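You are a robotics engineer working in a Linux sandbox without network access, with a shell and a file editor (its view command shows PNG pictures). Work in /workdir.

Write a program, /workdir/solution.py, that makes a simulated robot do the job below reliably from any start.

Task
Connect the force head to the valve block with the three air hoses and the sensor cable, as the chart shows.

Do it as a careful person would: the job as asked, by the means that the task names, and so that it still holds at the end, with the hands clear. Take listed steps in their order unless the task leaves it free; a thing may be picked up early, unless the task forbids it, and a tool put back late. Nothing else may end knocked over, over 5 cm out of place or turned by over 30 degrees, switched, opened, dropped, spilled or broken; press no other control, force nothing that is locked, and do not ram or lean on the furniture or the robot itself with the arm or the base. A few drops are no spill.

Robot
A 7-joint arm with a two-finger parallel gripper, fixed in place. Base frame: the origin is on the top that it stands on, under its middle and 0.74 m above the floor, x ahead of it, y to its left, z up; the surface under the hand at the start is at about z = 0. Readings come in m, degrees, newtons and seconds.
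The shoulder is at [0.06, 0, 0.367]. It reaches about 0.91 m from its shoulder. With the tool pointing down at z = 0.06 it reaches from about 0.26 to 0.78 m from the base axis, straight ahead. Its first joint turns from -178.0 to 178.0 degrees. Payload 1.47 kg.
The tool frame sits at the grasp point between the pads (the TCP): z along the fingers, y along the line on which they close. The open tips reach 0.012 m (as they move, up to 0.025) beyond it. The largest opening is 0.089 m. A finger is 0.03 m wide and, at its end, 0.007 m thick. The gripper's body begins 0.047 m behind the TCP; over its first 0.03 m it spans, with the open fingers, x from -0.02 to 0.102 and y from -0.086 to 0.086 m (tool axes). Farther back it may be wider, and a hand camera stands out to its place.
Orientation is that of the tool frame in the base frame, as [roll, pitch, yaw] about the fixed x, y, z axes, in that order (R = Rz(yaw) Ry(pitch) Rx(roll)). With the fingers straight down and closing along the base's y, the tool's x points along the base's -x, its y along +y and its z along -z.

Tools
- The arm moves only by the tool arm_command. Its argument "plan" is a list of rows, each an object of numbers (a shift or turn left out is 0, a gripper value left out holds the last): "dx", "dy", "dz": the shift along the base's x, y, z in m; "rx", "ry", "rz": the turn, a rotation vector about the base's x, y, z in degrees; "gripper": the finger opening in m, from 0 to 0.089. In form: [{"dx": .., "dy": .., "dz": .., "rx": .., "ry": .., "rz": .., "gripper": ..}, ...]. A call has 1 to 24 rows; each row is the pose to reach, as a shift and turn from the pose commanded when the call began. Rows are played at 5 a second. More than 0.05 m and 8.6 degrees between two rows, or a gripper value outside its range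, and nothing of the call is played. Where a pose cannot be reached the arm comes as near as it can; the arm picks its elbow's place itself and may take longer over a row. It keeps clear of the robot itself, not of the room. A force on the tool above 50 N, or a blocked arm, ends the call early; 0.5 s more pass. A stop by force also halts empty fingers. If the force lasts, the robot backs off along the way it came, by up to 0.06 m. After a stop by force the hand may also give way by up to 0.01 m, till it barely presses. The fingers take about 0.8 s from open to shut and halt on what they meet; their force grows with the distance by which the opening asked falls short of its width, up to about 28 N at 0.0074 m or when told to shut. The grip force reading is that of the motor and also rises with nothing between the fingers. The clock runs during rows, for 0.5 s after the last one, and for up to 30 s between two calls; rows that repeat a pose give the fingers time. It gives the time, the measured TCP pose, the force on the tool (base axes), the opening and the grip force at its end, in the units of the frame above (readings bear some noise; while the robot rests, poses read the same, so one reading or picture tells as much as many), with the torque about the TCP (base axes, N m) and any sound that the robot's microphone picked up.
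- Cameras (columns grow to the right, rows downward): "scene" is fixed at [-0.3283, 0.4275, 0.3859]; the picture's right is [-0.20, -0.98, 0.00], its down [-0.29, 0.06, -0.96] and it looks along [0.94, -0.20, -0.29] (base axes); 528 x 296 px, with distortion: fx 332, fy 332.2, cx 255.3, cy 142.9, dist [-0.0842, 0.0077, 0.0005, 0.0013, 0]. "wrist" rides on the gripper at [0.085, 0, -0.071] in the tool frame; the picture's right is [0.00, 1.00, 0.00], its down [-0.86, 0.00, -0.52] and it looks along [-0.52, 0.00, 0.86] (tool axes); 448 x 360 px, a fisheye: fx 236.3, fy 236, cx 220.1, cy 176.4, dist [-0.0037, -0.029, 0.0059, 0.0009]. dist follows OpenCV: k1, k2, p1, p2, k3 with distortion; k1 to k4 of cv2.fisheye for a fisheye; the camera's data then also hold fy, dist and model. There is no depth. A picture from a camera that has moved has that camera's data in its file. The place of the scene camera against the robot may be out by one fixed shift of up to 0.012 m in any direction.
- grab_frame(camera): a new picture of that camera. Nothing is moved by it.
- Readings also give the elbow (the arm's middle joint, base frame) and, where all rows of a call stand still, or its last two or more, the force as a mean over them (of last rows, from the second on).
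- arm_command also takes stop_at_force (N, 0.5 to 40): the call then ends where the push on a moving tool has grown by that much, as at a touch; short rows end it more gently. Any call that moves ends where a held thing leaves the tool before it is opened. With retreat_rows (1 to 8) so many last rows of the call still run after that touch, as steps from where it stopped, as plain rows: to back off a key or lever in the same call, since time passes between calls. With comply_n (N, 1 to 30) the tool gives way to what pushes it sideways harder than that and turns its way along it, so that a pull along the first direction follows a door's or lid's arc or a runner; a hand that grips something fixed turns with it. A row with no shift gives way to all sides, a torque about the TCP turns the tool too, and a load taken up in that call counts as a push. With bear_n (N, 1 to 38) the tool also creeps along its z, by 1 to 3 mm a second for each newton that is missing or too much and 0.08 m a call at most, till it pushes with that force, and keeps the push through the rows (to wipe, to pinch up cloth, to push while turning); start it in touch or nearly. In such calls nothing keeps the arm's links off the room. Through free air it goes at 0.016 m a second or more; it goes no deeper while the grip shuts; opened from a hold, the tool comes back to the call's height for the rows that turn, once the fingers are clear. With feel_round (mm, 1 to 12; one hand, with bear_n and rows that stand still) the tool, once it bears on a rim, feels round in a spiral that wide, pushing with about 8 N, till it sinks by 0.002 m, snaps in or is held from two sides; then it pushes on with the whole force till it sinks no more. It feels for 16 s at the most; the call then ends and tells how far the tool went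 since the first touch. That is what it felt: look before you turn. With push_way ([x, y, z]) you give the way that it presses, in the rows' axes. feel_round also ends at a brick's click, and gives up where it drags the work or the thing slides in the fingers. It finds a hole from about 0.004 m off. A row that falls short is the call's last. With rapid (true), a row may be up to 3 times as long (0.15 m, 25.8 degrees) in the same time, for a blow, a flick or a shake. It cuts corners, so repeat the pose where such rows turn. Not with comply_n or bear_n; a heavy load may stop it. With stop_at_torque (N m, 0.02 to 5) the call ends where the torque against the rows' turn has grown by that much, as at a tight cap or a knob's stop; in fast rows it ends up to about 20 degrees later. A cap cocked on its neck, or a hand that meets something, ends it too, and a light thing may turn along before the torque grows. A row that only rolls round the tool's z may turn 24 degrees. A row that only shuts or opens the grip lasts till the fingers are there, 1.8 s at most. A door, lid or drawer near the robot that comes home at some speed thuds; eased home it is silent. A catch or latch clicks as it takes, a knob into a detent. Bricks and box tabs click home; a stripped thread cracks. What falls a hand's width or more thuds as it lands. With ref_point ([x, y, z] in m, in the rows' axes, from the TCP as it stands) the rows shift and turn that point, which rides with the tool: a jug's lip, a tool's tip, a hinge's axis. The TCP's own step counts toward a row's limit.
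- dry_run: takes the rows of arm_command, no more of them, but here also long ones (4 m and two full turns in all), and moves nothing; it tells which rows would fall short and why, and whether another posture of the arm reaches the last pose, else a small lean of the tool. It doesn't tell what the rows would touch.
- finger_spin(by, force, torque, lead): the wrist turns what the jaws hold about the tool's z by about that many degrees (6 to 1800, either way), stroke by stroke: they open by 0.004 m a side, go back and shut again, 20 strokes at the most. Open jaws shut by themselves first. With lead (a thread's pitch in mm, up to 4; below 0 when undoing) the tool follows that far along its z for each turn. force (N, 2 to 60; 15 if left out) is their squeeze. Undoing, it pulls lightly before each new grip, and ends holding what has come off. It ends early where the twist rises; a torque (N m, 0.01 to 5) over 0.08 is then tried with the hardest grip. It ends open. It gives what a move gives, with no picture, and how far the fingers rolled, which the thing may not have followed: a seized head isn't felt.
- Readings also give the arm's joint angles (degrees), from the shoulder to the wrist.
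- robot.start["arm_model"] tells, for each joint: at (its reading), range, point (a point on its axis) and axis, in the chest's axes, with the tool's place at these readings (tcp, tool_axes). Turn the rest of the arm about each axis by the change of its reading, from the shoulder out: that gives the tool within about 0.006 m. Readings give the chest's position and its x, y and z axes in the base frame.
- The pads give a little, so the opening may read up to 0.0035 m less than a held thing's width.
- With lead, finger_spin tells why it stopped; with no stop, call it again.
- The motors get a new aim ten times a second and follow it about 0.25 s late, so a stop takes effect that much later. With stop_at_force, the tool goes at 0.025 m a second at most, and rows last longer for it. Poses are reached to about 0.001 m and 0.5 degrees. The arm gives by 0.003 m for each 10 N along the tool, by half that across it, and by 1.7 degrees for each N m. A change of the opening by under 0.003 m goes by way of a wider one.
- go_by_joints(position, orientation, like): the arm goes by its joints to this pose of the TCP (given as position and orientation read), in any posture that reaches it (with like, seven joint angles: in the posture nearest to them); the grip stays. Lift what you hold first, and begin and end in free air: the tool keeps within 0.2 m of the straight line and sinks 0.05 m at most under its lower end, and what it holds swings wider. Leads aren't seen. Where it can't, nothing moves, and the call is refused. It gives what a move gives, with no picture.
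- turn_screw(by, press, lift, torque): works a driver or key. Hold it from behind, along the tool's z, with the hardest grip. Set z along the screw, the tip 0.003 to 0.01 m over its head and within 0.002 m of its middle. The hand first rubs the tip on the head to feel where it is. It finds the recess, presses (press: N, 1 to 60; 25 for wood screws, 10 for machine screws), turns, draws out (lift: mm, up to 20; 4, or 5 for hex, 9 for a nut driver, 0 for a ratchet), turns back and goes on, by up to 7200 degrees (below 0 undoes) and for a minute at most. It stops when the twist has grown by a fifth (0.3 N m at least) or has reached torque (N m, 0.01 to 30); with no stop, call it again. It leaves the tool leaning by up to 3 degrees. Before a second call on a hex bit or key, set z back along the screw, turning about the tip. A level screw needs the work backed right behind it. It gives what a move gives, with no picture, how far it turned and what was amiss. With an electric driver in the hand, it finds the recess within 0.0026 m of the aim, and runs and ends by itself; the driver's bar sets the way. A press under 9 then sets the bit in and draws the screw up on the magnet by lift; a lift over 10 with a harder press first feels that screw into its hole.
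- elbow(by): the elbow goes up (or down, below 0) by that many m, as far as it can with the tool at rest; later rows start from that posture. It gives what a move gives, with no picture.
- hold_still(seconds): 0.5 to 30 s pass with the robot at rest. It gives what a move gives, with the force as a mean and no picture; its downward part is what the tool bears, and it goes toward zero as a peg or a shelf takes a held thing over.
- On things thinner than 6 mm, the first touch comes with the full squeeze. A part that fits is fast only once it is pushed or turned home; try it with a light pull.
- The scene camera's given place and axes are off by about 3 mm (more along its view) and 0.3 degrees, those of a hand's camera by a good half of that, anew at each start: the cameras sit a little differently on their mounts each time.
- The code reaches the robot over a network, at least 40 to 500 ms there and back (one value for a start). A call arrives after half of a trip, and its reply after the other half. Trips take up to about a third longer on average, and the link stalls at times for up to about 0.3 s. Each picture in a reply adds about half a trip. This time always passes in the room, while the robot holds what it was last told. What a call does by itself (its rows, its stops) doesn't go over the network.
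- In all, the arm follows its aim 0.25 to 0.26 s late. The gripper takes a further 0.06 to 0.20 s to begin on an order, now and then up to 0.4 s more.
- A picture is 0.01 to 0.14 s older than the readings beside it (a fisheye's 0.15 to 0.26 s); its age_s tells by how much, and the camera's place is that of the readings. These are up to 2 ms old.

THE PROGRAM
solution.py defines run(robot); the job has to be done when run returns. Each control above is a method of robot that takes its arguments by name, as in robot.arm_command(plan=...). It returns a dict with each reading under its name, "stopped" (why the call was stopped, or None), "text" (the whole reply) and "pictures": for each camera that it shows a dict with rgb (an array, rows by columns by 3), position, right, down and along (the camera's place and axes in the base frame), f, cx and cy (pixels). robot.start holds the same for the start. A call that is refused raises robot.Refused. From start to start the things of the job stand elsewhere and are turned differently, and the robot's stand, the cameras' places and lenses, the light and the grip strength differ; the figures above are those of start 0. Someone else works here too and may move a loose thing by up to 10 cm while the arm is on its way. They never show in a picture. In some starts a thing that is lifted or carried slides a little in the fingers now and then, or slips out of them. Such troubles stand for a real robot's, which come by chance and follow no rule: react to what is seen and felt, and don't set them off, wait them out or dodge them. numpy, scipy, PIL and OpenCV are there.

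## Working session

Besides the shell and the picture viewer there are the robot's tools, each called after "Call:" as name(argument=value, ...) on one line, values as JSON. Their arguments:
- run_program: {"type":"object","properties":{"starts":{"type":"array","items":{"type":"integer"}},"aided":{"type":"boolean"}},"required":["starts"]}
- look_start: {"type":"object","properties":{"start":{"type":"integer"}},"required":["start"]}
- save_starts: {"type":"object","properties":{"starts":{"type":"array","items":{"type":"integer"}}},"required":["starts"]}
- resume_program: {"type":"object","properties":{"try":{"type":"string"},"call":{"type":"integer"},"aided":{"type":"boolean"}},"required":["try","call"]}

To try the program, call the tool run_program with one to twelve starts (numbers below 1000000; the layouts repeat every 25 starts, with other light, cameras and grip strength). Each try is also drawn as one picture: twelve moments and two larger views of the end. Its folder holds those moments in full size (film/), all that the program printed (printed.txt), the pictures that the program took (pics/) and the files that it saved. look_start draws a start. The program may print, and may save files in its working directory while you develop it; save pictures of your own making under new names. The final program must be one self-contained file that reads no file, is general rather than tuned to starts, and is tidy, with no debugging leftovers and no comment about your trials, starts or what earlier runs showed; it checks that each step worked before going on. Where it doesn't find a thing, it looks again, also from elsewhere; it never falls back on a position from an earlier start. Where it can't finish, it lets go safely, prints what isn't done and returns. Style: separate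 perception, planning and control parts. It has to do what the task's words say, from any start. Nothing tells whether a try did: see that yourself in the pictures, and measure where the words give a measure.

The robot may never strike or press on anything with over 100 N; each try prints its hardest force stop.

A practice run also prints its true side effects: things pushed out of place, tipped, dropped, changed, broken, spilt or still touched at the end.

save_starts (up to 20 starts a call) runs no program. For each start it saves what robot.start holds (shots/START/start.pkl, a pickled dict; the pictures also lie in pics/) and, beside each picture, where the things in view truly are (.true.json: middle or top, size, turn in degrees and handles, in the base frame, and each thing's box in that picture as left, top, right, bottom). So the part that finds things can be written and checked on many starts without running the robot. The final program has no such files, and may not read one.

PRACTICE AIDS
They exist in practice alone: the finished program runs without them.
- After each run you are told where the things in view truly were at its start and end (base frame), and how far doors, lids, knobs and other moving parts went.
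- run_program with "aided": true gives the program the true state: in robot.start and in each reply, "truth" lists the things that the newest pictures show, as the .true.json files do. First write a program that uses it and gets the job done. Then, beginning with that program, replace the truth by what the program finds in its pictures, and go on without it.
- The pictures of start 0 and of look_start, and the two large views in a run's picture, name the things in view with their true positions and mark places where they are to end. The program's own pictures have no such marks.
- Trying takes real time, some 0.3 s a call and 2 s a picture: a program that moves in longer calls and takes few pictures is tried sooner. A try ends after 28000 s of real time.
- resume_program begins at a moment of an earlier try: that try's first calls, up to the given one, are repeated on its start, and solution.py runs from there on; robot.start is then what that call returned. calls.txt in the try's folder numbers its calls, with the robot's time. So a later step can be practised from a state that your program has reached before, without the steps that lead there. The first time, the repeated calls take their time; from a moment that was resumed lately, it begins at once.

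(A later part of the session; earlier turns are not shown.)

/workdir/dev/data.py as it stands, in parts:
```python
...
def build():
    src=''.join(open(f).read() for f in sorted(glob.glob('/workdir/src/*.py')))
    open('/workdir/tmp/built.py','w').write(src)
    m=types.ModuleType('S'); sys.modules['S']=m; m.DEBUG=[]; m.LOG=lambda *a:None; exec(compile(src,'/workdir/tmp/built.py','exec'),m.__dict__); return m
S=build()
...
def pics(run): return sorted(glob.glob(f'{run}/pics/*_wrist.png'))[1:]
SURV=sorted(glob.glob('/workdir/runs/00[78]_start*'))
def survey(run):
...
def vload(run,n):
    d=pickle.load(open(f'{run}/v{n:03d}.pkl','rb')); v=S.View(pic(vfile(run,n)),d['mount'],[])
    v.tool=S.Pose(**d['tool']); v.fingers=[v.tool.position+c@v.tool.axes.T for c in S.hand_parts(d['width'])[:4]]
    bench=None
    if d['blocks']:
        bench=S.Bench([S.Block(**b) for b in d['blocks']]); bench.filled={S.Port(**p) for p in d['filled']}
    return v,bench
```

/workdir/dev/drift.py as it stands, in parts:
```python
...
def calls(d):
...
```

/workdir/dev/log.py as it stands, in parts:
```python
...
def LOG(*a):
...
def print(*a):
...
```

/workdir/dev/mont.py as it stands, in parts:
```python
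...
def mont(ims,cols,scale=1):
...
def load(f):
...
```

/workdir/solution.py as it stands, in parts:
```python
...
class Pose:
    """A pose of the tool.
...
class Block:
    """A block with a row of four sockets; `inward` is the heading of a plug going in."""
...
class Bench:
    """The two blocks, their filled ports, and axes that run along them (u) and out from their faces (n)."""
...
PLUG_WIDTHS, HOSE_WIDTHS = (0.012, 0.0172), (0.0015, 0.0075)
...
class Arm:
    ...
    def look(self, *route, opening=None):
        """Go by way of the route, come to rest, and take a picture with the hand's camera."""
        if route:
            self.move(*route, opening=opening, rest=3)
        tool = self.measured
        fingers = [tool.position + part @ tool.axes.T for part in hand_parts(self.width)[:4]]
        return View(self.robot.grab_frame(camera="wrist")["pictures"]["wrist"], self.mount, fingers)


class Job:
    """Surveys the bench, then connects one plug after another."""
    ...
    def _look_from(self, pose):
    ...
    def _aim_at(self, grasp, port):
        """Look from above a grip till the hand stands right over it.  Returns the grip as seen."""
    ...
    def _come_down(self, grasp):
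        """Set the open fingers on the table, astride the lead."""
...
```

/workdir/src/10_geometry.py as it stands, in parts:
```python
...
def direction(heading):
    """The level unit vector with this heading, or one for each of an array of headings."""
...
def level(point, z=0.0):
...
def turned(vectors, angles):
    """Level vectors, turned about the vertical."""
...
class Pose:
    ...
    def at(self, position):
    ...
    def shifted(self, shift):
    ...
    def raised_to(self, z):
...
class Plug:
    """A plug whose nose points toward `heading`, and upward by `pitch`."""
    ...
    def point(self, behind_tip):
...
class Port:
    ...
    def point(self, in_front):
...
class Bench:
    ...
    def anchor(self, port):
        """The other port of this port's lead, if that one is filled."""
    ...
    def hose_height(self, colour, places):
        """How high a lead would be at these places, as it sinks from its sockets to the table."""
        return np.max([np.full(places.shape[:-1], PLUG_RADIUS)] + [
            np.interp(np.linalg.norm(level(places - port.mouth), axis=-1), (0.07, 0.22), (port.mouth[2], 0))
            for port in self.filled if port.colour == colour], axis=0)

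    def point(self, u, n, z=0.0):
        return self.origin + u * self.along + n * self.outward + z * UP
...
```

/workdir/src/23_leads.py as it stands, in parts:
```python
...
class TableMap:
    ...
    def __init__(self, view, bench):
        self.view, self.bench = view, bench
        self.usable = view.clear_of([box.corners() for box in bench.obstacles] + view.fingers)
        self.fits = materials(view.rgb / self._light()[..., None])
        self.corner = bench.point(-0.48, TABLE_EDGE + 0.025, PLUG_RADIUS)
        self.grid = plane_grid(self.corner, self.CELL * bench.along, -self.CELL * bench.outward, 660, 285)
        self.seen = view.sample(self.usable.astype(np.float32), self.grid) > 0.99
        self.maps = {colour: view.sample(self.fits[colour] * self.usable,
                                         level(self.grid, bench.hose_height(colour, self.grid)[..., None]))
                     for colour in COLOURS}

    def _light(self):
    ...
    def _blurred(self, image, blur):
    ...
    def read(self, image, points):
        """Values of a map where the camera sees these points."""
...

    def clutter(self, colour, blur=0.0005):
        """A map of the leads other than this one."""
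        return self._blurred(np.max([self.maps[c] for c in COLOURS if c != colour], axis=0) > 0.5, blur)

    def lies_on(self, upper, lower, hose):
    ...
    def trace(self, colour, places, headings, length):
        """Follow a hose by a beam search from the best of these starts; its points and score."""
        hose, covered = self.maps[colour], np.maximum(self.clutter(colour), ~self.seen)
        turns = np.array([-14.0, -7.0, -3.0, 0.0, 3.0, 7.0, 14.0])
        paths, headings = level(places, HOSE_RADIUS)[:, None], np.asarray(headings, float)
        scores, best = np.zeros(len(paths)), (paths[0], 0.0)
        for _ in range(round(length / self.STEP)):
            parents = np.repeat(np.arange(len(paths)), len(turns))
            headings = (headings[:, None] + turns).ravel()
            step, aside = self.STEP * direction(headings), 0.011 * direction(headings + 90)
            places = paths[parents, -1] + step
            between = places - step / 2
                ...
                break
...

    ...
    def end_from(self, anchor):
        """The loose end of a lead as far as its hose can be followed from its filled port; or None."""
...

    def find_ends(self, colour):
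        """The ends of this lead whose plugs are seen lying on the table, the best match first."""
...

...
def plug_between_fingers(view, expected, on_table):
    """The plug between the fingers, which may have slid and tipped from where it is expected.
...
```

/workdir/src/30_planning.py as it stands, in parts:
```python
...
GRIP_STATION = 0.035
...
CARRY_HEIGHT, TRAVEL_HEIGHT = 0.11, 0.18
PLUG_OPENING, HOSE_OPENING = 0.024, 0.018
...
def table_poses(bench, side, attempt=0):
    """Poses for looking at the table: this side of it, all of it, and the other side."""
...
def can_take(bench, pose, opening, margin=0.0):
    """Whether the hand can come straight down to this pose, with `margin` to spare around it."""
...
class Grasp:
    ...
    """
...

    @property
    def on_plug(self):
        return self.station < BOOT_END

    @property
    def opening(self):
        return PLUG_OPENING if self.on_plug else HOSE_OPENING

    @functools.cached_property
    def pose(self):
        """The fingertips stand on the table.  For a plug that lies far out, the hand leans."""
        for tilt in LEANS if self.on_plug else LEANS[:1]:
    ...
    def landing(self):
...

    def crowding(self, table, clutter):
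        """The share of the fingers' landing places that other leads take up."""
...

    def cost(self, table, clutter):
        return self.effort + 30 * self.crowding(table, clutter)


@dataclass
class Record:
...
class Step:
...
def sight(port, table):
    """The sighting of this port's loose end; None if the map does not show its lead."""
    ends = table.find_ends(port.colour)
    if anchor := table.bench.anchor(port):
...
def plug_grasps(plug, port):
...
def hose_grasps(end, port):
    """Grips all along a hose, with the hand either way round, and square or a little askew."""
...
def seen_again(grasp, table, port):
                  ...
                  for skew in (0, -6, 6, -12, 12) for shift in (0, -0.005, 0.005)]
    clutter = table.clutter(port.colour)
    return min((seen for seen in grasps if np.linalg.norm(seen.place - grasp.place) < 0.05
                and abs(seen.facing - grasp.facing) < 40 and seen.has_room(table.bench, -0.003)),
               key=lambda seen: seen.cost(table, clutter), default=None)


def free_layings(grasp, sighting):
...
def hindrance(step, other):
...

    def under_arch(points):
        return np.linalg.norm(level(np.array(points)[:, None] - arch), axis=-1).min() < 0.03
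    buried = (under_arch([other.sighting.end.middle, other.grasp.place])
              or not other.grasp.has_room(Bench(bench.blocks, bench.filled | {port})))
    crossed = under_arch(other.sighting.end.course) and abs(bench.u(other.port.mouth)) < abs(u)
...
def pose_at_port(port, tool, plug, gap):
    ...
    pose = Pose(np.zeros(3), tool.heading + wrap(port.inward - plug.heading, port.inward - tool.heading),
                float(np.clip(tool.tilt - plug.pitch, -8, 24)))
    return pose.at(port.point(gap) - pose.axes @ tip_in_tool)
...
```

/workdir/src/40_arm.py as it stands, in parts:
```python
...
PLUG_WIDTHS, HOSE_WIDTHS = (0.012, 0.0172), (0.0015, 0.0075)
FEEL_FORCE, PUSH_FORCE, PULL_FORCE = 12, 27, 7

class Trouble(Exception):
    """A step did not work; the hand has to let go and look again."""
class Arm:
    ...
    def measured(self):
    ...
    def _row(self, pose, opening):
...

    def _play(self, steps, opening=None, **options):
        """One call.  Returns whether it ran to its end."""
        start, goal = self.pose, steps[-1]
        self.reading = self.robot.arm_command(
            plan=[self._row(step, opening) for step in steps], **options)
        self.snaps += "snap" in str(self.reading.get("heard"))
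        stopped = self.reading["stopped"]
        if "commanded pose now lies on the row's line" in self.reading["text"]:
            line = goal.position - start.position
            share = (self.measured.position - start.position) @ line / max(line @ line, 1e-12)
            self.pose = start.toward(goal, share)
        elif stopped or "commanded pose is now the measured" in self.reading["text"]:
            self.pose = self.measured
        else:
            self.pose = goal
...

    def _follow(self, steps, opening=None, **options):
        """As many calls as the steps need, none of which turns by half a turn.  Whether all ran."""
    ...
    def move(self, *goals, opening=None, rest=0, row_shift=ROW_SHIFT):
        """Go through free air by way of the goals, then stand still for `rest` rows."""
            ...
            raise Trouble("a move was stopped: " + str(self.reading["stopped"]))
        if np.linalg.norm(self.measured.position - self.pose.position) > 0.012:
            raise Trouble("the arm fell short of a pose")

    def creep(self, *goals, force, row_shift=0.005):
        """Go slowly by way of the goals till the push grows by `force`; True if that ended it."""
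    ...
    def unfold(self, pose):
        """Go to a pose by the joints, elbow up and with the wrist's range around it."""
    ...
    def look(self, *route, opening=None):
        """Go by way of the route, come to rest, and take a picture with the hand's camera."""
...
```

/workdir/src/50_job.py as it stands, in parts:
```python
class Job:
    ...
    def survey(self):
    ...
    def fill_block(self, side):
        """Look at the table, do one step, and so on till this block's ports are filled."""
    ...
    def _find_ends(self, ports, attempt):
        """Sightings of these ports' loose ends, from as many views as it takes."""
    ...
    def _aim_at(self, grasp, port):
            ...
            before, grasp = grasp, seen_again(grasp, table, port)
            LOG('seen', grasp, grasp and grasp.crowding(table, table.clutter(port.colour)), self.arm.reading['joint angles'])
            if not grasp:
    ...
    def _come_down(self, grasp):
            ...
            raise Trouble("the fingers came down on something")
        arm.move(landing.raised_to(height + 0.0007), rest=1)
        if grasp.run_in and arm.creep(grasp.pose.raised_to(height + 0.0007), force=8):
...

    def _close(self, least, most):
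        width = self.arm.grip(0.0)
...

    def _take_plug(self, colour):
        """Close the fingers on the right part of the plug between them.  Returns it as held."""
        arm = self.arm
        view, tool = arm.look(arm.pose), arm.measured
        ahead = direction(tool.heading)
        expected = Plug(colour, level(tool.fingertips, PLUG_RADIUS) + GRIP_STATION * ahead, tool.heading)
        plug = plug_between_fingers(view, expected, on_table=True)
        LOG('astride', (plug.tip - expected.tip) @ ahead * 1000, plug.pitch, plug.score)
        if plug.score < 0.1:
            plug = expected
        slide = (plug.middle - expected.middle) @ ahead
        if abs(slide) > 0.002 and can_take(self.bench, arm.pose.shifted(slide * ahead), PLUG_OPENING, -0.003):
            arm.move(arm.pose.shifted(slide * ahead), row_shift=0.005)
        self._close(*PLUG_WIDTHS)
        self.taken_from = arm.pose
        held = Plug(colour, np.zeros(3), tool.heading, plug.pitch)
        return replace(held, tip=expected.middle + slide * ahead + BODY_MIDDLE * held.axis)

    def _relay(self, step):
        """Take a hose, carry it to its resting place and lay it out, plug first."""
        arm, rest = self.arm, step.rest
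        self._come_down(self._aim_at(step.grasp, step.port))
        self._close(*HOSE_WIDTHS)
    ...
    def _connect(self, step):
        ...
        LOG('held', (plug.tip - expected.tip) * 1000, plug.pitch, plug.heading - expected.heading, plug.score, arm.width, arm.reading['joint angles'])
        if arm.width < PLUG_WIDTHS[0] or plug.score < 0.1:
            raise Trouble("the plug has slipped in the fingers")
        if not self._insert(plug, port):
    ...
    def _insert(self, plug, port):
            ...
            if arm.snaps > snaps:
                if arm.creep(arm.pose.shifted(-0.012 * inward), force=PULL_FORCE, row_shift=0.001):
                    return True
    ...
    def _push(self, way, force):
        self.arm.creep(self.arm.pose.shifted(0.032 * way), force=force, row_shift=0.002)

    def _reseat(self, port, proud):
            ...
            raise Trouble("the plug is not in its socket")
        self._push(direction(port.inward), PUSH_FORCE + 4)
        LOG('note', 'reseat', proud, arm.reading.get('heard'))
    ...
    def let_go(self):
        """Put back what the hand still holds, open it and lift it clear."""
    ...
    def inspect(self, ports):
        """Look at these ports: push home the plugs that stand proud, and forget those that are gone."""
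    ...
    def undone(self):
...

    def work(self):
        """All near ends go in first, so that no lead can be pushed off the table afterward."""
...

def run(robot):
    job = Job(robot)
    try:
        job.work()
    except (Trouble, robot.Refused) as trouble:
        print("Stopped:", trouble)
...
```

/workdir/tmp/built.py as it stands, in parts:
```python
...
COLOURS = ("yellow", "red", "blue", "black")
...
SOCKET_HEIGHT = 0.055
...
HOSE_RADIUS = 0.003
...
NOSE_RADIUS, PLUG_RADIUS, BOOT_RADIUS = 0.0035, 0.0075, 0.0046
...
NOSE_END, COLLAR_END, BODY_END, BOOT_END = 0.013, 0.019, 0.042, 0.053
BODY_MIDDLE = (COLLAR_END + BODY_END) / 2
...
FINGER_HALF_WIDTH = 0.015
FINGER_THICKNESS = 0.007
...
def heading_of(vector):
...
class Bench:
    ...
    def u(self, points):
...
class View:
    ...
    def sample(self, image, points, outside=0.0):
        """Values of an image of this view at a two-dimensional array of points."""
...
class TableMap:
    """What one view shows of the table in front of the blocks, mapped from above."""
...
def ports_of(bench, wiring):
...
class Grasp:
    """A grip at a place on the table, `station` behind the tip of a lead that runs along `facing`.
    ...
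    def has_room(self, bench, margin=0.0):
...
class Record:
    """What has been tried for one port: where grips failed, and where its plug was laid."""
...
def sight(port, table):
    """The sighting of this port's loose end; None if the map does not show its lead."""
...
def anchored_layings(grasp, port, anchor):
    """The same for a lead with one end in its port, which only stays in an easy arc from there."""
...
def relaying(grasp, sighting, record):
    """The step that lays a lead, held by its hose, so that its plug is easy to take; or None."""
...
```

```bash
cd /workdir; rm -rf src_v3; cp -r src src_v3; python - <<'E'
import re
def sub(f,a,b,n=1):
    s=open(f).read(); assert s.count(a)>=1,(f,a); open(f,'w').write(s.replace(a,b) if n==0 else s.replace(a,b,n))
f='src/40_arm.py'
s=open(f).read()
a=s.index('    def _play('); b=s.index('    def _follow(')
s=s[:a]+'''    def _play(self, steps, opening=None, **options):
        """One call.  Returns whether it ran to its end."""
        corners = np.array([pose.position for pose in (self.pose, *steps)])
        self.reading = self.robot.arm_command(
            plan=[self._row(step, opening) for step in steps], **options)
        self.snaps += "snap" in str(self.reading.get("heard"))
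        stopped, text = self.reading["stopped"], self.reading["text"]
        self.pose = self.measured if stopped or "commanded pose is now the measured" in text else steps[-1]
        if "commanded pose now lies on the row's line" in text:
            path = np.linspace(corners[:-1], corners[1:], 30).reshape(-1, 3)
            self.pose = self.pose.at(path[np.argmin(np.linalg.norm(path - self.pose.position, axis=1))])
        return not stopped

'''+s[b:]
s=s.replace('''        if np.linalg.norm(self.measured.position - self.pose.position) > 0.012:
            raise Trouble("the arm fell short of a pose")
''','''        reached = self.measured
        miss = np.linalg.norm(reached.position - self.pose.position)
        if miss > 0.012 or (rest > 1 and (miss > 0.0035 or np.abs(reached.axes - self.pose.axes).max() > 0.02)):
            self.pose = reached
        if miss > 0.012:
            raise Trouble("the arm fell short of a pose")
''')
s=s.replace('FEEL_FORCE, PUSH_FORCE, PULL_FORCE = 12, 27, 7','FEEL_FORCE, PUSH_FORCE, PULL_FORCE = 12, 29, 7')
open(f,'w').write(s)

f='src/10_geometry.py'
sub(f,'''        """How high a lead would be at these places, as it sinks from its sockets to the table."""
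        return np.max([np.full(places.shape[:-1], PLUG_RADIUS)] + [
            np.interp(np.linalg.norm(level(places - port.mouth), axis=-1), (0.07, 0.22), (port.mouth[2], 0))
            for port in self.filled if port.colour == colour], axis=0)
''','''        """How high a lead would be at these places, as it sinks from its sockets to the table."""
        heights = [np.interp(np.linalg.norm(level(places - port.mouth), axis=-1), (0.07, 0.22), (port.mouth[2], 0))
                   for port in self.filled if port.colour == colour]
        lowest = SOCKET_HEIGHT / 2 if len(heights) == 2 else PLUG_RADIUS
        return np.max([np.full(places.shape[:-1], lowest), *heights], axis=0)
''')
sub(f,'''    @property
    def middle(self):
        return self.point(BODY_MIDDLE)
''','''    @property
    def middle(self):
        return self.point(BODY_MIDDLE)

    def covers(self, points, margin):
        """Which points of the table lie under the plug, or within `margin` of it."""
        behind = (self.tip - points) @ direction(self.heading)
        radius = np.where(behind < NOSE_END, NOSE_RADIUS, PLUG_RADIUS)
        return ((np.abs((points - self.tip) @ direction(self.heading + 90)) < radius + margin)
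                & (np.abs(behind - BOOT_END / 2) < BOOT_END / 2 + margin))
''')

f='src/23_leads.py'
sub(f,'''        self.maps = {colour: view.sample(self.fits[colour] * self.usable,
                                         level(self.grid, bench.hose_height(colour, self.grid)[..., None]))
                     for colour in COLOURS}
''','''        self.heights = {colour: bench.hose_height(colour, self.grid) for colour in COLOURS}
        self.maps = {colour: view.sample(self.fits[colour] * self.usable, level(self.grid, height[..., None]))
                     for colour, height in self.heights.items()}
        self.ends = {colour: self._find_ends(colour) for colour in COLOURS}
''')
sub(f,'''    def clutter(self, colour, blur=0.0005):
        """A map of the leads other than this one."""
        return self._blurred(np.max([self.maps[c] for c in COLOURS if c != colour], axis=0) > 0.5, blur)
''','''    def _others(self, colour, above=0.0):
        return np.any([(self.maps[other] > 0.5) & (self.heights[other] > above)
                       for other in COLOURS if other != colour], axis=0)

    def clutter(self, colour, above=0.0, blur=0.0005):
        """A map of the leads other than this one, as far as they stand `above` the table."""
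        taken = self._others(colour, above)
        for end in self.ends[colour]:
            taken &= ~end.plug.covers(self.grid, 0.004)
        for other in set(COLOURS) - {colour} if above < PLUG_RADIUS else ():
            for end in self.ends[other]:
                taken |= end.plug.covers(self.grid, 0.001)
        return self._blurred(taken, blur)
''')
sub(f,"np.maximum(self.clutter(colour), ~self.seen)","(self._others(colour) | ~self.seen).astype(np.float32)")
sub(f,"    def find_ends(self, colour):","    def _find_ends(self, colour):")

f='src/30_planning.py'
sub(f,"table.find_ends(port.colour)","table.ends[port.colour]",0)
sub(f,"    ends = table.ends[port.colour]\n","    ends = list(table.ends[port.colour])\n")
s=open(f).read()
a=s.index('    def crowding('); b=s.index('    @property\n    def effort')
s=s[:a]+s[b:]
s=s.replace('''
    def cost(self, table, clutter):
        return self.effort + 30 * self.crowding(table, clutter)

''','''

class Crowding:
    """Tells how much the other leads are in the way of grips on one lead."""

    def __init__(self, table, colour):
        self.table, self.low, self.high = table, table.clutter(colour), table.clutter(colour, above=0.02)

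    def _share(self, image, pose, nearest, farthest):
        offsets = np.array([(x, side * y, 0) for x in np.linspace(-0.018, 0.018, 15)
                            for y in np.arange(nearest, farthest + 0.001, 0.0015) for side in (-1, 1)])
        return self.table.read(image, level(pose.fingertips + turned(offsets, pose.heading), HOSE_RADIUS)).mean()

    def cost(self, grasp):
        """Leads on the table must be clear of the fingertips, and raised ones of the whole fingers."""
        inner, outer = (PLUG_RADIUS if grasp.on_plug else HOSE_RADIUS) + 0.003, grasp.opening / 2 + FINGER_THICKNESS
        return grasp.effort + 30 * (self._share(self.low, grasp.landing, inner, outer)
                                    + self._share(self.high, grasp.landing, 0.0, outer + 0.012))

''')
s=s.replace('''    clutter = table.clutter(port.colour)
    return min((seen for''','''    return min((seen for''').replace("key=lambda seen: seen.cost(table, clutter), default=None)","key=Crowding(table, port.colour).cost, default=None)")
s=s.replace('''    clutter = table.clutter(port.colour)

    def cost(grasp):
        return grasp.cost(table, clutter) + 2 * sum(np.linalg.norm(grasp.place - spot) < 0.02 for spot in record.failed)
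    grasps = [*(plug_grasps(end.plug, port) if end.plug else []), *hose_grasps(end, port)]
''','''    crowding, anchor = Crowding(table, port.colour), table.bench.anchor(port)

    def cost(grasp):
        return crowding.cost(grasp) + 2 * sum(np.linalg.norm(grasp.place - spot) < 0.02 for spot in record.failed)
    grasps = [*(plug_grasps(end.plug, port) if end.plug else []), *hose_grasps(end, port)]
    if anchor and len(end.hose) < 30 and (from_anchor := table.end_from(anchor)):
        grasps += hose_grasps(from_anchor, port)
''')
s=s.replace('''    def under_arch(points):
        return np.linalg.norm(level(np.array(points)[:, None] - arch), axis=-1).min() < 0.03
    buried = (under_arch([other.sighting.end.middle, other.grasp.place])
''','''    def under_arch(points, part=slice(None)):
        return np.linalg.norm(level(np.array(points)[:, None] - arch[part]), axis=-1).min() < 0.03
    buried = (under_arch([other.sighting.end.middle, other.grasp.place])
              or (other.rest is not None and under_arch(other.sighting.end.course, slice(11)))
''')
open(f,'w').write(s)

f='src/50_job.py'
sub(f,"grasp and grasp.crowding(table, table.clutter(port.colour))","grasp and Crowding(table, port.colour).cost(grasp)")
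s=open(f).read()
a=s.index('        arm.move(landing.raised_to(height + 0.0007), rest=1)'); b=s.index('    def _close(')
s=s[:a]+'''        if not grasp.run_in:
            arm.move(landing.raised_to(height + 0.0007), rest=1)
            return
        for lift in (0.0016, 0.003):
            arm.move(arm.pose.raised_to(height + lift), rest=1)
            if not arm.creep(grasp.pose.raised_to(height + lift), force=8):
                return
        raise Trouble("the fingers caught on something")

'''+s[b:]
a=s.index('    def _take_plug('); b=s.index('    def _relay(')
s=s[:a]+'''    def _take_plug(self, colour):
        """Close the fingers on the right part of the plug between them.  Returns it as held."""
        arm = self.arm
        for _ in range(3):
            view, tool = arm.look(arm.pose), arm.measured
            ahead = direction(tool.heading)
            expected = Plug(colour, level(tool.fingertips, PLUG_RADIUS) + GRIP_STATION * ahead, tool.heading)
            plug = plug_between_fingers(view, expected, on_table=True)
            LOG('astride', (plug.tip - expected.tip) @ ahead * 1000, plug.pitch, plug.score)
            if plug.score < 0.1:
                plug = expected
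            slide = (plug.middle - expected.middle) @ ahead
            if abs(slide) > 0.002 and can_take(self.bench, arm.pose.shifted(slide * ahead), PLUG_OPENING, -0.005):
                arm.creep(arm.pose.shifted(slide * ahead), force=8)
            if abs(slide) < 0.007:
                self._close(*PLUG_WIDTHS)
                self.taken_from = arm.pose
                held = Plug(colour, np.zeros(3), tool.heading, plug.pitch)
                return replace(held, tip=expected.middle + slide * ahead + BODY_MIDDLE * held.axis)
        raise Trouble("the plug did not come to lie between the fingers")

'''+s[b:]
s=s.replace('''        if arm.width < PLUG_WIDTHS[0] or plug.score < 0.1:
''','''        sticks_out = (plug.tip - arm.measured.fingertips) @ plug.axis - FINGER_HALF_WIDTH
        if arm.width < PLUG_WIDTHS[0] or plug.score < 0.1 or sticks_out < NOSE_END - 0.002:
''')
s=s.replace("arm.pose.shifted(-0.012 * inward), force=PULL_FORCE, row_shift=0.001)","arm.pose.shifted(-0.018 * inward), force=PULL_FORCE, row_shift=0.001)")
s=s.replace('''        self.arm.creep(self.arm.pose.shifted(0.032 * way), force=force, row_shift=0.002)
''','''        """Push till the force is reached, and ease off."""
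        if not self.arm.creep(self.arm.pose.shifted(0.055 * way), force=force, row_shift=0.0023):
            self.arm.move(self.arm.measured)
''')
s=s.replace("PUSH_FORCE + 4)","PUSH_FORCE + 3)")
a=s.index('    def work(self):'); b=s.index('\n\ndef run(')
s=s[:a]+'''    def connect_all(self):
        """All near ends go in first, so that no lead can be pushed off the table afterward."""
        stages = (lambda: self.fill_block(-1), lambda: self.fill_block(1), lambda: self.inspect(list(self.bench.filled)))
        overview = table_poses(self.bench, 0)[1]
        for _ in range(self.ROUNDS):
            for stage in stages:
                try:
                    stage()
                except (Trouble, self.robot.Refused) as trouble:
                    print(f"Trouble on the way: {trouble}.")
                    self.let_go()
                    self.arm.unfold(overview)
            if not self.undone():
                break
        self.arm.move(self.arm.pose.raised_to(TRAVEL_HEIGHT), overview)
'''+s[b:]
s=s.replace("        job.work()\n","        job.survey()\n        job.connect_all()\n")
open(f,'w').write(s)
sub('src/30_planning.py',"tool.tilt - plug.pitch, -8, 24","tool.tilt - plug.pitch, -6, 24")
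E
sh dev/mk.sh; V=1 python dev/t_step.py 3 1.25 017_208:57:1 017_208:56:1 017_210:14:-1 017_215:10:-1 017_215:16:-1 017_215:37:-1
```

```text
017_208:57:1 -> None 3.2 2.0
017_208:56:1 -> None 2.1 1.3
   option yellow 3.07 0.0 [0.00 1.50 1.50] P(0.20 0.18 h-159) G(0.205 0.186 t0 h-159 s35 r0) None
   option red 3.56 0.0 [0.45 1.50 1.50] P(0.30 0.29 h-178) G(0.309 0.293 t0 h-178 s35 r0) None
   option blue 0.88 0.00 [0.14 0.14 0.45] P(0.13 0.24 h-180) G(0.192 0.239 t0 h-177 s93 r0) G(0.265 0.252 t0 h-162 s93 r0)
   option black 1.08 0.00 [0.14 0.30 0.45] P(0.16 0.11 h-176) G(0.471 0.139 t0 h-178 s341 r0) G(0.540 0.274 t0 h-193 s341 r0)
017_210:14:-1 -> ('blue', 'G(0.192 0.239 t0 h-177 s93 r0)', 'G(0.265 0.252 t0 h-162 s93 r0)', np.float64(0.0)) 2.5 3.3
   option yellow 2.58 1.46 [0.00 1.05 0.00] P(0.33 0.25 h-165) G(0.376 0.261 t0 h-167 s77 r0) G(0.445 0.278 t0 h-167 s77 r0)
   option red 0.64 0.00 [0.45 0.45 0.00] P(0.16 0.25 h-167) G(0.204 0.259 t0 h-166 s77 r0) G(0.250 0.246 t0 h-166 s77 r0)
   option blue 1.04 0.00 [0.45 0.14 0.30] P(0.32 0.17 h-152) G(0.367 0.185 t0 h-152 s77 r0) G(0.266 0.199 t0 h-167 s77 r0)
   option black 2.30 0.45 [0.00 0.45 1.20] P(0.32 0.23 h178) G(0.322 0.230 t0 h-182 s35 r50) None
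017_215:10:-1 -> ('red', 'G(0.204 0.259 t0 h-166 s77 r0)', 'G(0.250 0.246 t0 h-166 s77 r0)', np.float64(0.0)) 1.9 2.4
   option yellow 2.62 2.04 [1.05 0.00] P(0.33 0.25 h-164) G(0.471 0.275 t0 h-173 s173 r0) G(0.496 0.284 t0 h-188 s173 r0)
   option blue 1.67 0.77 [0.45 0.30] P(0.33 0.17 h-152) G(0.496 0.248 t0 h-159 s221 r0) G(0.406 0.287 t0 h-174 s221 r0)
   option black 1.85 0.45 [0.00 1.20] P(0.32 0.23 h179) G(0.322 0.230 t0 h-181 s35 r50) None
017_215:16:-1 -> ('blue', 'G(0.496 0.248 t0 h-159 s221 r0)', 'G(0.406 0.287 t0 h-174 s221 r0)', np.float64(0.77)) 1.9 2.5
   option blue 1.66 2.11 [] P(0.27 0.20 h-159) G(0.588 0.281 t0 h-177 s357 r0) G(0.588 0.275 t0 h-192 s357 r0)
017_215:37:-1 -> ('blue', 'G(0.588 0.281 t0 h-177 s357 r0)', 'G(0.588 0.275 t0 h-192 s357 r0)', np.float64(2.11)) 3.7 1.3
```

View /workdir/tmp/m.png

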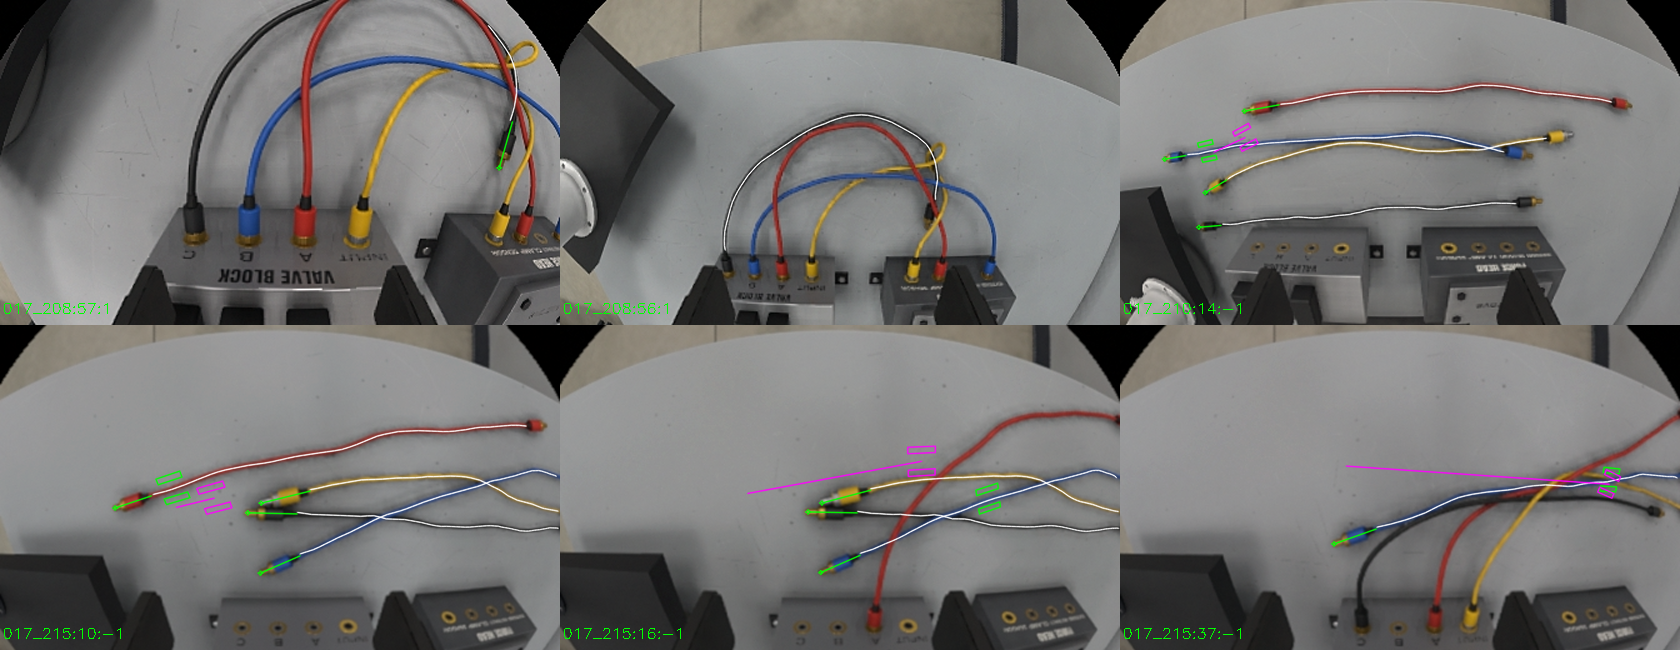

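```bash
cd /workdir; cat > dev/t_one.py <<'E'
from data import *
W={'yellow':[0,3],'red':[1,2],'blue':[2,0],'black':[3,1]}
r,n,side,col=sys.argv[1].split(':'); run='/workdir/runs/'+r.replace('_','_start'); side=int(side)
v,bench=vload(run,int(n)); M=S.TableMap(v,bench)
port=[p for p in S.ports_of(bench,W) if p.side==side and p.colour==col][0]
sg=S.sight(port,M); C=S.Crowding(M,col)
gs=[*(S.plug_grasps(sg.end.plug,port) if sg.end.plug else []),*S.hose_grasps(sg.end,port)]
print(len(gs),sg.end.station,len(sg.end.hose))
gs=[g for g in gs if g.has_room(bench)]
for g in sorted(gs,key=C.cost)[:int(sys.argv[2])]:
    st=None if g.on_plug else S.relaying(g,sg,S.Record())
    print('u%.3f n%.3f h%.0f f%.0f s%.0f r%.0f cost %.2f'%(bench.u(g.place),bench.n(g.place),g.heading,g.facing,g.station*1e3,g.run_in*1e3,C.cost(g)), st and ('rest u%.3f n%.3f f%.0f'%(bench.u(st.rest.place),bench.n(st.rest.place),st.rest.facing),'plug u%.3f n%.3f'%(bench.u(st.plug_place),bench.n(st.plug_place))))
E
python dev/t_one.py 017_208:56:1:black 14;  python dev/t_one.py 017_208:50:1:black 8
```

```text
360 0.059 59
u-0.146 n0.154 h-95 f85 s395 r0 cost 3.80 None
u-0.146 n0.154 h-84 f85 s395 r0 cost 3.96 None
u-0.146 n0.154 h-106 f85 s395 r0 cost 3.99 None
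u-0.139 n0.158 h-99 f81 s387 r0 cost 4.41 None
u-0.139 n0.158 h-110 f81 s387 r0 cost 4.48 None
u-0.139 n0.158 h-88 f81 s387 r0 cost 4.82 None
u-0.132 n0.163 h-102 f78 s379 r0 cost 5.55 None
u-0.132 n0.163 h-113 f78 s379 r0 cost 5.79 None
u-0.132 n0.163 h-91 f78 s379 r0 cost 5.87 None
u0.058 n0.197 h28 f17 s171 r0 cost 5.96 None
u0.051 n0.200 h8 f19 s179 r0 cost 6.01 None
u0.058 n0.197 h-152 f17 s171 r0 cost 6.05 None
u0.051 n0.200 h-172 f19 s179 r0 cost 6.11 None
u0.058 n0.197 h17 f17 s171 r0 cost 6.34 None
377 0.053 57
u-0.037 n0.234 h44 f44 s237 r0 cost 2.45 None
u-0.029 n0.234 h40 f40 s229 r0 cost 2.47 None
u-0.037 n0.234 h-136 f44 s237 r0 cost 2.55 None
u-0.045 n0.233 h49 f49 s245 r0 cost 2.56 None
u-0.029 n0.234 h-140 f40 s229 r0 cost 2.57 None
u-0.045 n0.233 h-131 f49 s245 r0 cost 2.66 None
u-0.021 n0.232 h34 f34 s221 r0 cost 2.71 None
u-0.021 n0.232 h-146 f34 s221 r0 cost 2.81 None
```

```bash
cd /workdir; cat >> dev/t_one.py <<'E'
if len(sys.argv)>3:
    g=sorted(gs,key=C.cost)[0]
    places,plugs,turns,costs=S.anchored_layings(g,port,bench.anchor(port))
    for k in np.argsort(costs)[::25]:
        rest=S.Grasp(places[k],g.heading+turns[k],g.facing+turns[k],g.station); op=S.Grasp(plugs[k],g.facing+turns[k],g.facing+turns[k],S.GRIP_STATION)
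        print('%.3f %.3f  %.3f %.3f turn %.0f cost %.2f'%(bench.u(places[k]),bench.n(places[k]),bench.u(plugs[k]),bench.n(plugs[k]),turns[k],costs[k]),rest.has_room(bench),op.has_room(bench,0.02),op.has_room(bench),op.heading,S.heading_of(plugs[k]-S.SHOULDER))
E
python dev/t_one.py 017_208:50:1:black 1 1
```

```text
377 0.053 57
u-0.037 n0.234 h44 f44 s237 r0 cost 2.45 None
-0.032 -0.112  0.071 -0.291 turn -59 cost 0.00 False True True -14.97851056029333 3.5849831235740632
0.020 -0.031  0.181 -0.161 turn -38 cost 0.00 False False False 6.02148943970667 17.871751685592876
0.038 0.030  0.227 -0.053 turn -23 cost 0.00 False False False 21.02148943970667 27.597743914146818
0.038 0.115  0.244 0.104 turn -2 cost 0.00 False False False 42.02148943970667 40.83740660332634
0.028 0.133  0.234 0.123 turn -2 cost 0.00 False False False 42.02148943970667 42.38339607652285
0.044 0.022  0.237 -0.052 turn -20 cost 0.00 False False False 24.02148943970667 27.98029573966948
-0.001 -0.056  0.129 -0.216 turn -50 cost 0.03 False True True -5.97851056029333 11.634072487146478
0.012 -0.012  0.158 -0.158 turn -44 cost 0.08 False False False 0.021489439706670055 17.195534589357493
0.013 0.122  0.202 0.038 turn -23 cost 0.12 True False False 21.02148943970667 34.72631992726615
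0.014 0.042  0.168 -0.096 turn -41 cost 0.18 False False False 3.02148943970667 22.46678842254632
0.014 0.171  0.220 0.192 turn 7 cost 0.25 False False False 51.02148943970667 48.44596756188123
0.024 0.166  0.226 0.209 turn 13 cost 0.36 False False False 57.02148943970667 49.867928547015794
0.028 0.170  0.225 0.234 turn 19 cost 0.50 False False False 63.02148943970667 52.00025377093112
0.018 0.191  0.207 0.275 turn 25 cost 0.75 False False False 69.02148943970667 55.80143013819551
```

```bash
cd /workdir; python - <<'E'
import pickle
s=pickle.load(open('shots/0/start.pkl','rb'))
am=s['arm_model']
print(type(am), am.keys() if isinstance(am,dict) else len(am))
for k,v in am.items():
    print(k, str(v)[:900])
E
cat dev/reach.py | head -40
```

```text
<class 'dict'> dict_keys(['at', 'range', 'point', 'axis', 'slides', 'tcp', 'tool_axes'])
at [66.9, -36.6, -35.62, 131.08, -20.59, 80.67, -139.54]
range [[-175.0, 175.0], [-116.0, 118.0], [-175.0, 175.0], [-3.0, 181.0], [-175.0, 175.0], [-95.0, 178.0], [-175.0, 175.0]]
point [[0.06, 0.0, 0.0], [0.06, 0.0, 0.0], [-0.0085, -0.1607, 0.2353], [0.033, -0.1412, 0.2607], [0.3167, 0.0651, 0.2768], [0.3167, 0.0651, 0.2768], [0.3745, 0.1145, 0.1798]]
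axis [[0.0, 0.0, 1.0], [-0.9198, 0.3923, 0.0], [-0.2339, -0.5484, 0.8028], [-0.5643, 0.749, 0.3472], [0.7505, 0.6406, -0.1621], [-0.6492, 0.7606, 0.0001], [-0.0001, 0.0001, -1.0]]
slides [False, False, False, False, False, False, False]
tcp [0.3745, 0.1145, 0.03]
tool_axes [[-1.0, -0.0004, 0.0001], [-0.0004, 1.0, 0.0001], [-0.0001, 0.0001, -1.0]]
import pickle,numpy as np,sys
sys.path.insert(0,'/workdir/dev')
from data import S
from scipy.spatial.transform import Rotation as R
from scipy.optimize import minimize
M=pickle.load(open('/workdir/shots/0/start.pkl','rb'))['arm_model']
P=np.array(M['point']);A=np.array(M['axis']);at=np.array(M['at']);tcp=np.array(M['tcp']);TA=np.array(M['tool_axes']).T
def fk(q):
    Rm=np.eye(3);t=np.zeros(3)
    for p,a,d in zip(P,A,q-at):
        r=R.from_rotvec(a/np.linalg.norm(a)*np.radians(d)).as_matrix()
        t=t+Rm@(p-r@p);Rm=Rm@r
    return Rm@tcp+t+[0,0,0.3668],Rm@TA
if __name__=='__main__':
  for tilt in (0,10,20):
    out=[]
    for h in (0,-30,-45,-60,-90):
        z=S.Pose(np.zeros(3),h,tilt).axes[:,2]
        cons=[{'type':'eq','fun':lambda q:np.r_[(fk(q)[1][:,2]-z)[:2],fk(q)[0][1],fk(q)[0][2]-0.027]*10}]
        r=minimize(lambda q:-10*fk(q)[0][0],np.array([0,70,0,35,0,75,0.]),constraints=cons,method='SLSQP',options=dict(maxiter=500,ftol=1e-9))
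        out.append(f'{h}: {fk(r.x)[0][0]-0.06:.3f} q4={r.x[3]:.0f}')
    print(tilt,out)
  for q in ([15.8,64.8,14.4,46.8,-13.9,69.7,-140.6],[20.6,67.9,22.5,42.7,-21.8,72.5,-142.7]): print(fk(np.array(q))[0])
```

```bash
cd /workdir; cat > dev/res.py <<'E'
# res.py run:view [body.py] -> solution.py that goes on from the state at that view; prints the call number
import sys,pickle,glob,os,numpy as np
r,n=sys.argv[1].split(':'); n=int(n); run='/workdir/runs/'+r.replace('_','_start')
d=pickle.load(open(f'{run}/v{n:03d}.pkl','rb'))
def lit(x): return 'np.array(%r)'%x.tolist() if isinstance(x,np.ndarray) else repr(float(x)) if isinstance(x,np.floating) else repr(x)
src=''.join(open(f).read() for f in sorted(glob.glob('/workdir/src/*.py')))+open('/workdir/dev/log.py').read()
src+=f'''
def _survey(self):
    self.arm.mount = {lit(d['mount'])}
    self.arm.pose = Pose(np.zeros(3), {lit(d['tool']['heading'])}); self.arm.pose = self.arm.measured
    self.bench = Bench([{', '.join('Block(%s, %s)'%(lit(b['centre']),lit(b['inward'])) for b in d['blocks'])}])
    self.ports = ports_of(self.bench, {{'yellow':[0,3],'red':[1,2],'blue':[2,0],'black':[3,1]}})
    self.bench.filled = {{p for p in self.ports if (p.colour, p.side) in {[(p['colour'],p['side']) for p in d['filled']]}}}
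Job.survey = _survey
'''
if len(sys.argv)>2: src+=open(sys.argv[2]).read()
open('/workdir/solution.py','w').write(src)
L=[l for l in open(run+'/calls.txt') if 'grab_frame' in l]
print('resume at call',int(L[n-1].split()[0])-1,L[n-1])
E
cat > dev/x_hang.py <<'E'

def run(robot):
    job = Job(robot); job.survey(); arm, bench = job.arm, job.bench
    port = next(p for p in job.ports if p.colour == 'black' and p.side == 1)
    table = TableMap(job._look_from(table_poses(bench, 1)[1]), bench)
    s = sight(port, table); C = Crowding(table, 'black')
    g = min((g for g in hose_grasps(s.end, port) if g.has_room(bench)), key=C.cost)
    LOG('g', g)
    job._come_down(job._aim_at(g, port)); job._close(*HOSE_WIDTHS)
    def go(u, n, z, h):
        r = arm.creep(Pose(bench.point(u, n, z), h), force=10, row_shift=0.02)
        LOG('at', u, n, z, r, arm.force, arm.width)
        robot.grab_frame(camera='scene'); robot.grab_frame(camera='wrist')
    u, n, h = bench.u(arm.pose.position), bench.n(arm.pose.position), arm.pose.heading
    go(u, n, 0.11, h)
    go(-0.10, 0.20, 0.20, h)
    go(-0.17, 0.18, 0.27, h + 15)
    go(-0.10, 0.18, 0.25, h + 15)
    go(-0.03, 0.18, 0.18, h + 15)
    go(0.0, 0.19, 0.10, h + 15)
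    go(0.0, 0.20, 0.05, h + 15)
    job.let_go()
    job._look_from(table_poses(bench, 1)[1])
E
python dev/res.py 017_208:50 dev/x_hang.py
```

```text
resume at call 226 227 459.5 s grab_frame
```

Call:
resume_program(try="017_start208", call=226)

```text
start 208: the program ran to its end; ended at 520 s after 35 calls; force stops 0; side effects: none; picture: runs/018_start208/film.png
truly, at the start (base frame, m): red air hose middle [0.365, 0.435, 0.004]; red coupling middle [0.571, 0.59, 0.007], turned 123.0 degrees; red coupling middle [0.159, 0.28, 0.007], turned 123.0 degrees; blue air hose middle [0.399, 0.383, 0.004]; blue coupling middle [0.613, 0.527, 0.008], turned 42.0 degrees; blue coupling middle [0.187, 0.236, 0.007], turned 115.0 degrees; yellow sensor cable middle [0.415, 0.263, 0.003]; yellow connector middle [0.552, 0.481, 0.013], turned 106.0 degrees; yellow connector middle [0.28, 0.043, 0.007], turned 146.0 degrees; black air hose middle [0.45, 0.296, 0.005]; black coupling middle [0.635, 0.476, 0.007], turned 124.0 degrees; black coupling middle [0.267, 0.115, 0.007], turned 140.0 degrees
truly, at the end (base frame, m): red air hose middle [0.364, 0.28, 0.036]; red coupling middle [0.545, 0.287, 0.055], turned -59.0 degrees; red coupling middle [0.384, 0.126, 0.055], turned 77.0 degrees; blue air hose middle [0.41, 0.295, 0.037]; blue coupling middle [0.605, 0.346, 0.055], turned -129.0 degrees; blue coupling middle [0.355, 0.097, 0.055], turned 77.0 degrees; yellow sensor cable middle [0.391, 0.308, 0.031]; yellow connector middle [0.516, 0.257, 0.056], turned 122.0 degrees; yellow connector middle [0.414, 0.156, 0.055], turned -24.0 degrees; black air hose middle [0.322, 0.291, 0.035]; black coupling middle [0.454, 0.498, 0.01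], turned -132.0 degrees; black coupling middle [0.325, 0.067, 0.055], turned 37.0 degrees
```

```bash
cd /workdir; cat runs/018_start208/log.txt | cut -c1-150; python - <<'E'
import glob,cv2,sys
sys.path.insert(0,'dev')
from mont import mont
F=sorted(glob.glob('runs/018_start208/pics/*'));print([f.split('/')[-1] for f in F if f.endswith('png')][-18:])
S=[cv2.resize(cv2.imread(f)[60:260,130:400],None,fx=1.6,fy=1.6,interpolation=cv2.INTER_CUBIC) for f in F if f.endswith('scene.png')][-7:]
W=[cv2.imread(f)[:320,8:440] for f in F if f.endswith('wrist.png')][-8:]
cv2.imwrite('tmp/m.png',mont(S+[W[-1]]+W[:4],4,1))
E
```

```text
t461 v1 g G(0.285 0.340 t0 h39 st0.243 f39 r0)
t468 v2 seen G(0.285 0.339 t0 h44 st0.243 f44 r0) 2.46 [52.60 6.80 4.00 141.80 -1.10 31.50 -161.30]
t476 v2 down 0.40 0.0000 [-0.40 -0.50 -0.20]
t478 v2 grip [0.28 0.34 0.0261] 0.0054
t482 v2 at -0.0327 0.23 0.11 False [0.90 -0.70 -1.00] 0.0054
t488 v2 at -0.10 0.20 0.20 False [0.90 0.50 -0.80] 0.0054
t493 v2 at -0.17 0.18 0.27 False [0.90 -1.00 -0.50] 0.0054
t497 v2 at -0.10 0.18 0.25 False [-0.20 0.10 0.90] 0.0054
t502 v2 at -0.0300 0.18 0.18 False [0.20 0.40 0.80] 0.0054
t506 v2 at 0.0000 0.19 0.10 False [0.30 -0.30 -1.10] 0.0054
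t510 v2 at 0.0000 0.20 0.0500 False [0.30 -0.50 0.10] 0.0054
['269_wrist.png', '271_wrist.png', '279_scene.png', '280_wrist.png', '282_scene.png', '283_wrist.png', '285_scene.png', '286_wrist.png', '288_scene.png', '289_wrist.png', '291_scene.png', '292_wrist.png', '294_scene.png', '295_wrist.png', '297_scene.png', '298_wrist.png', '302_wrist.png']
```

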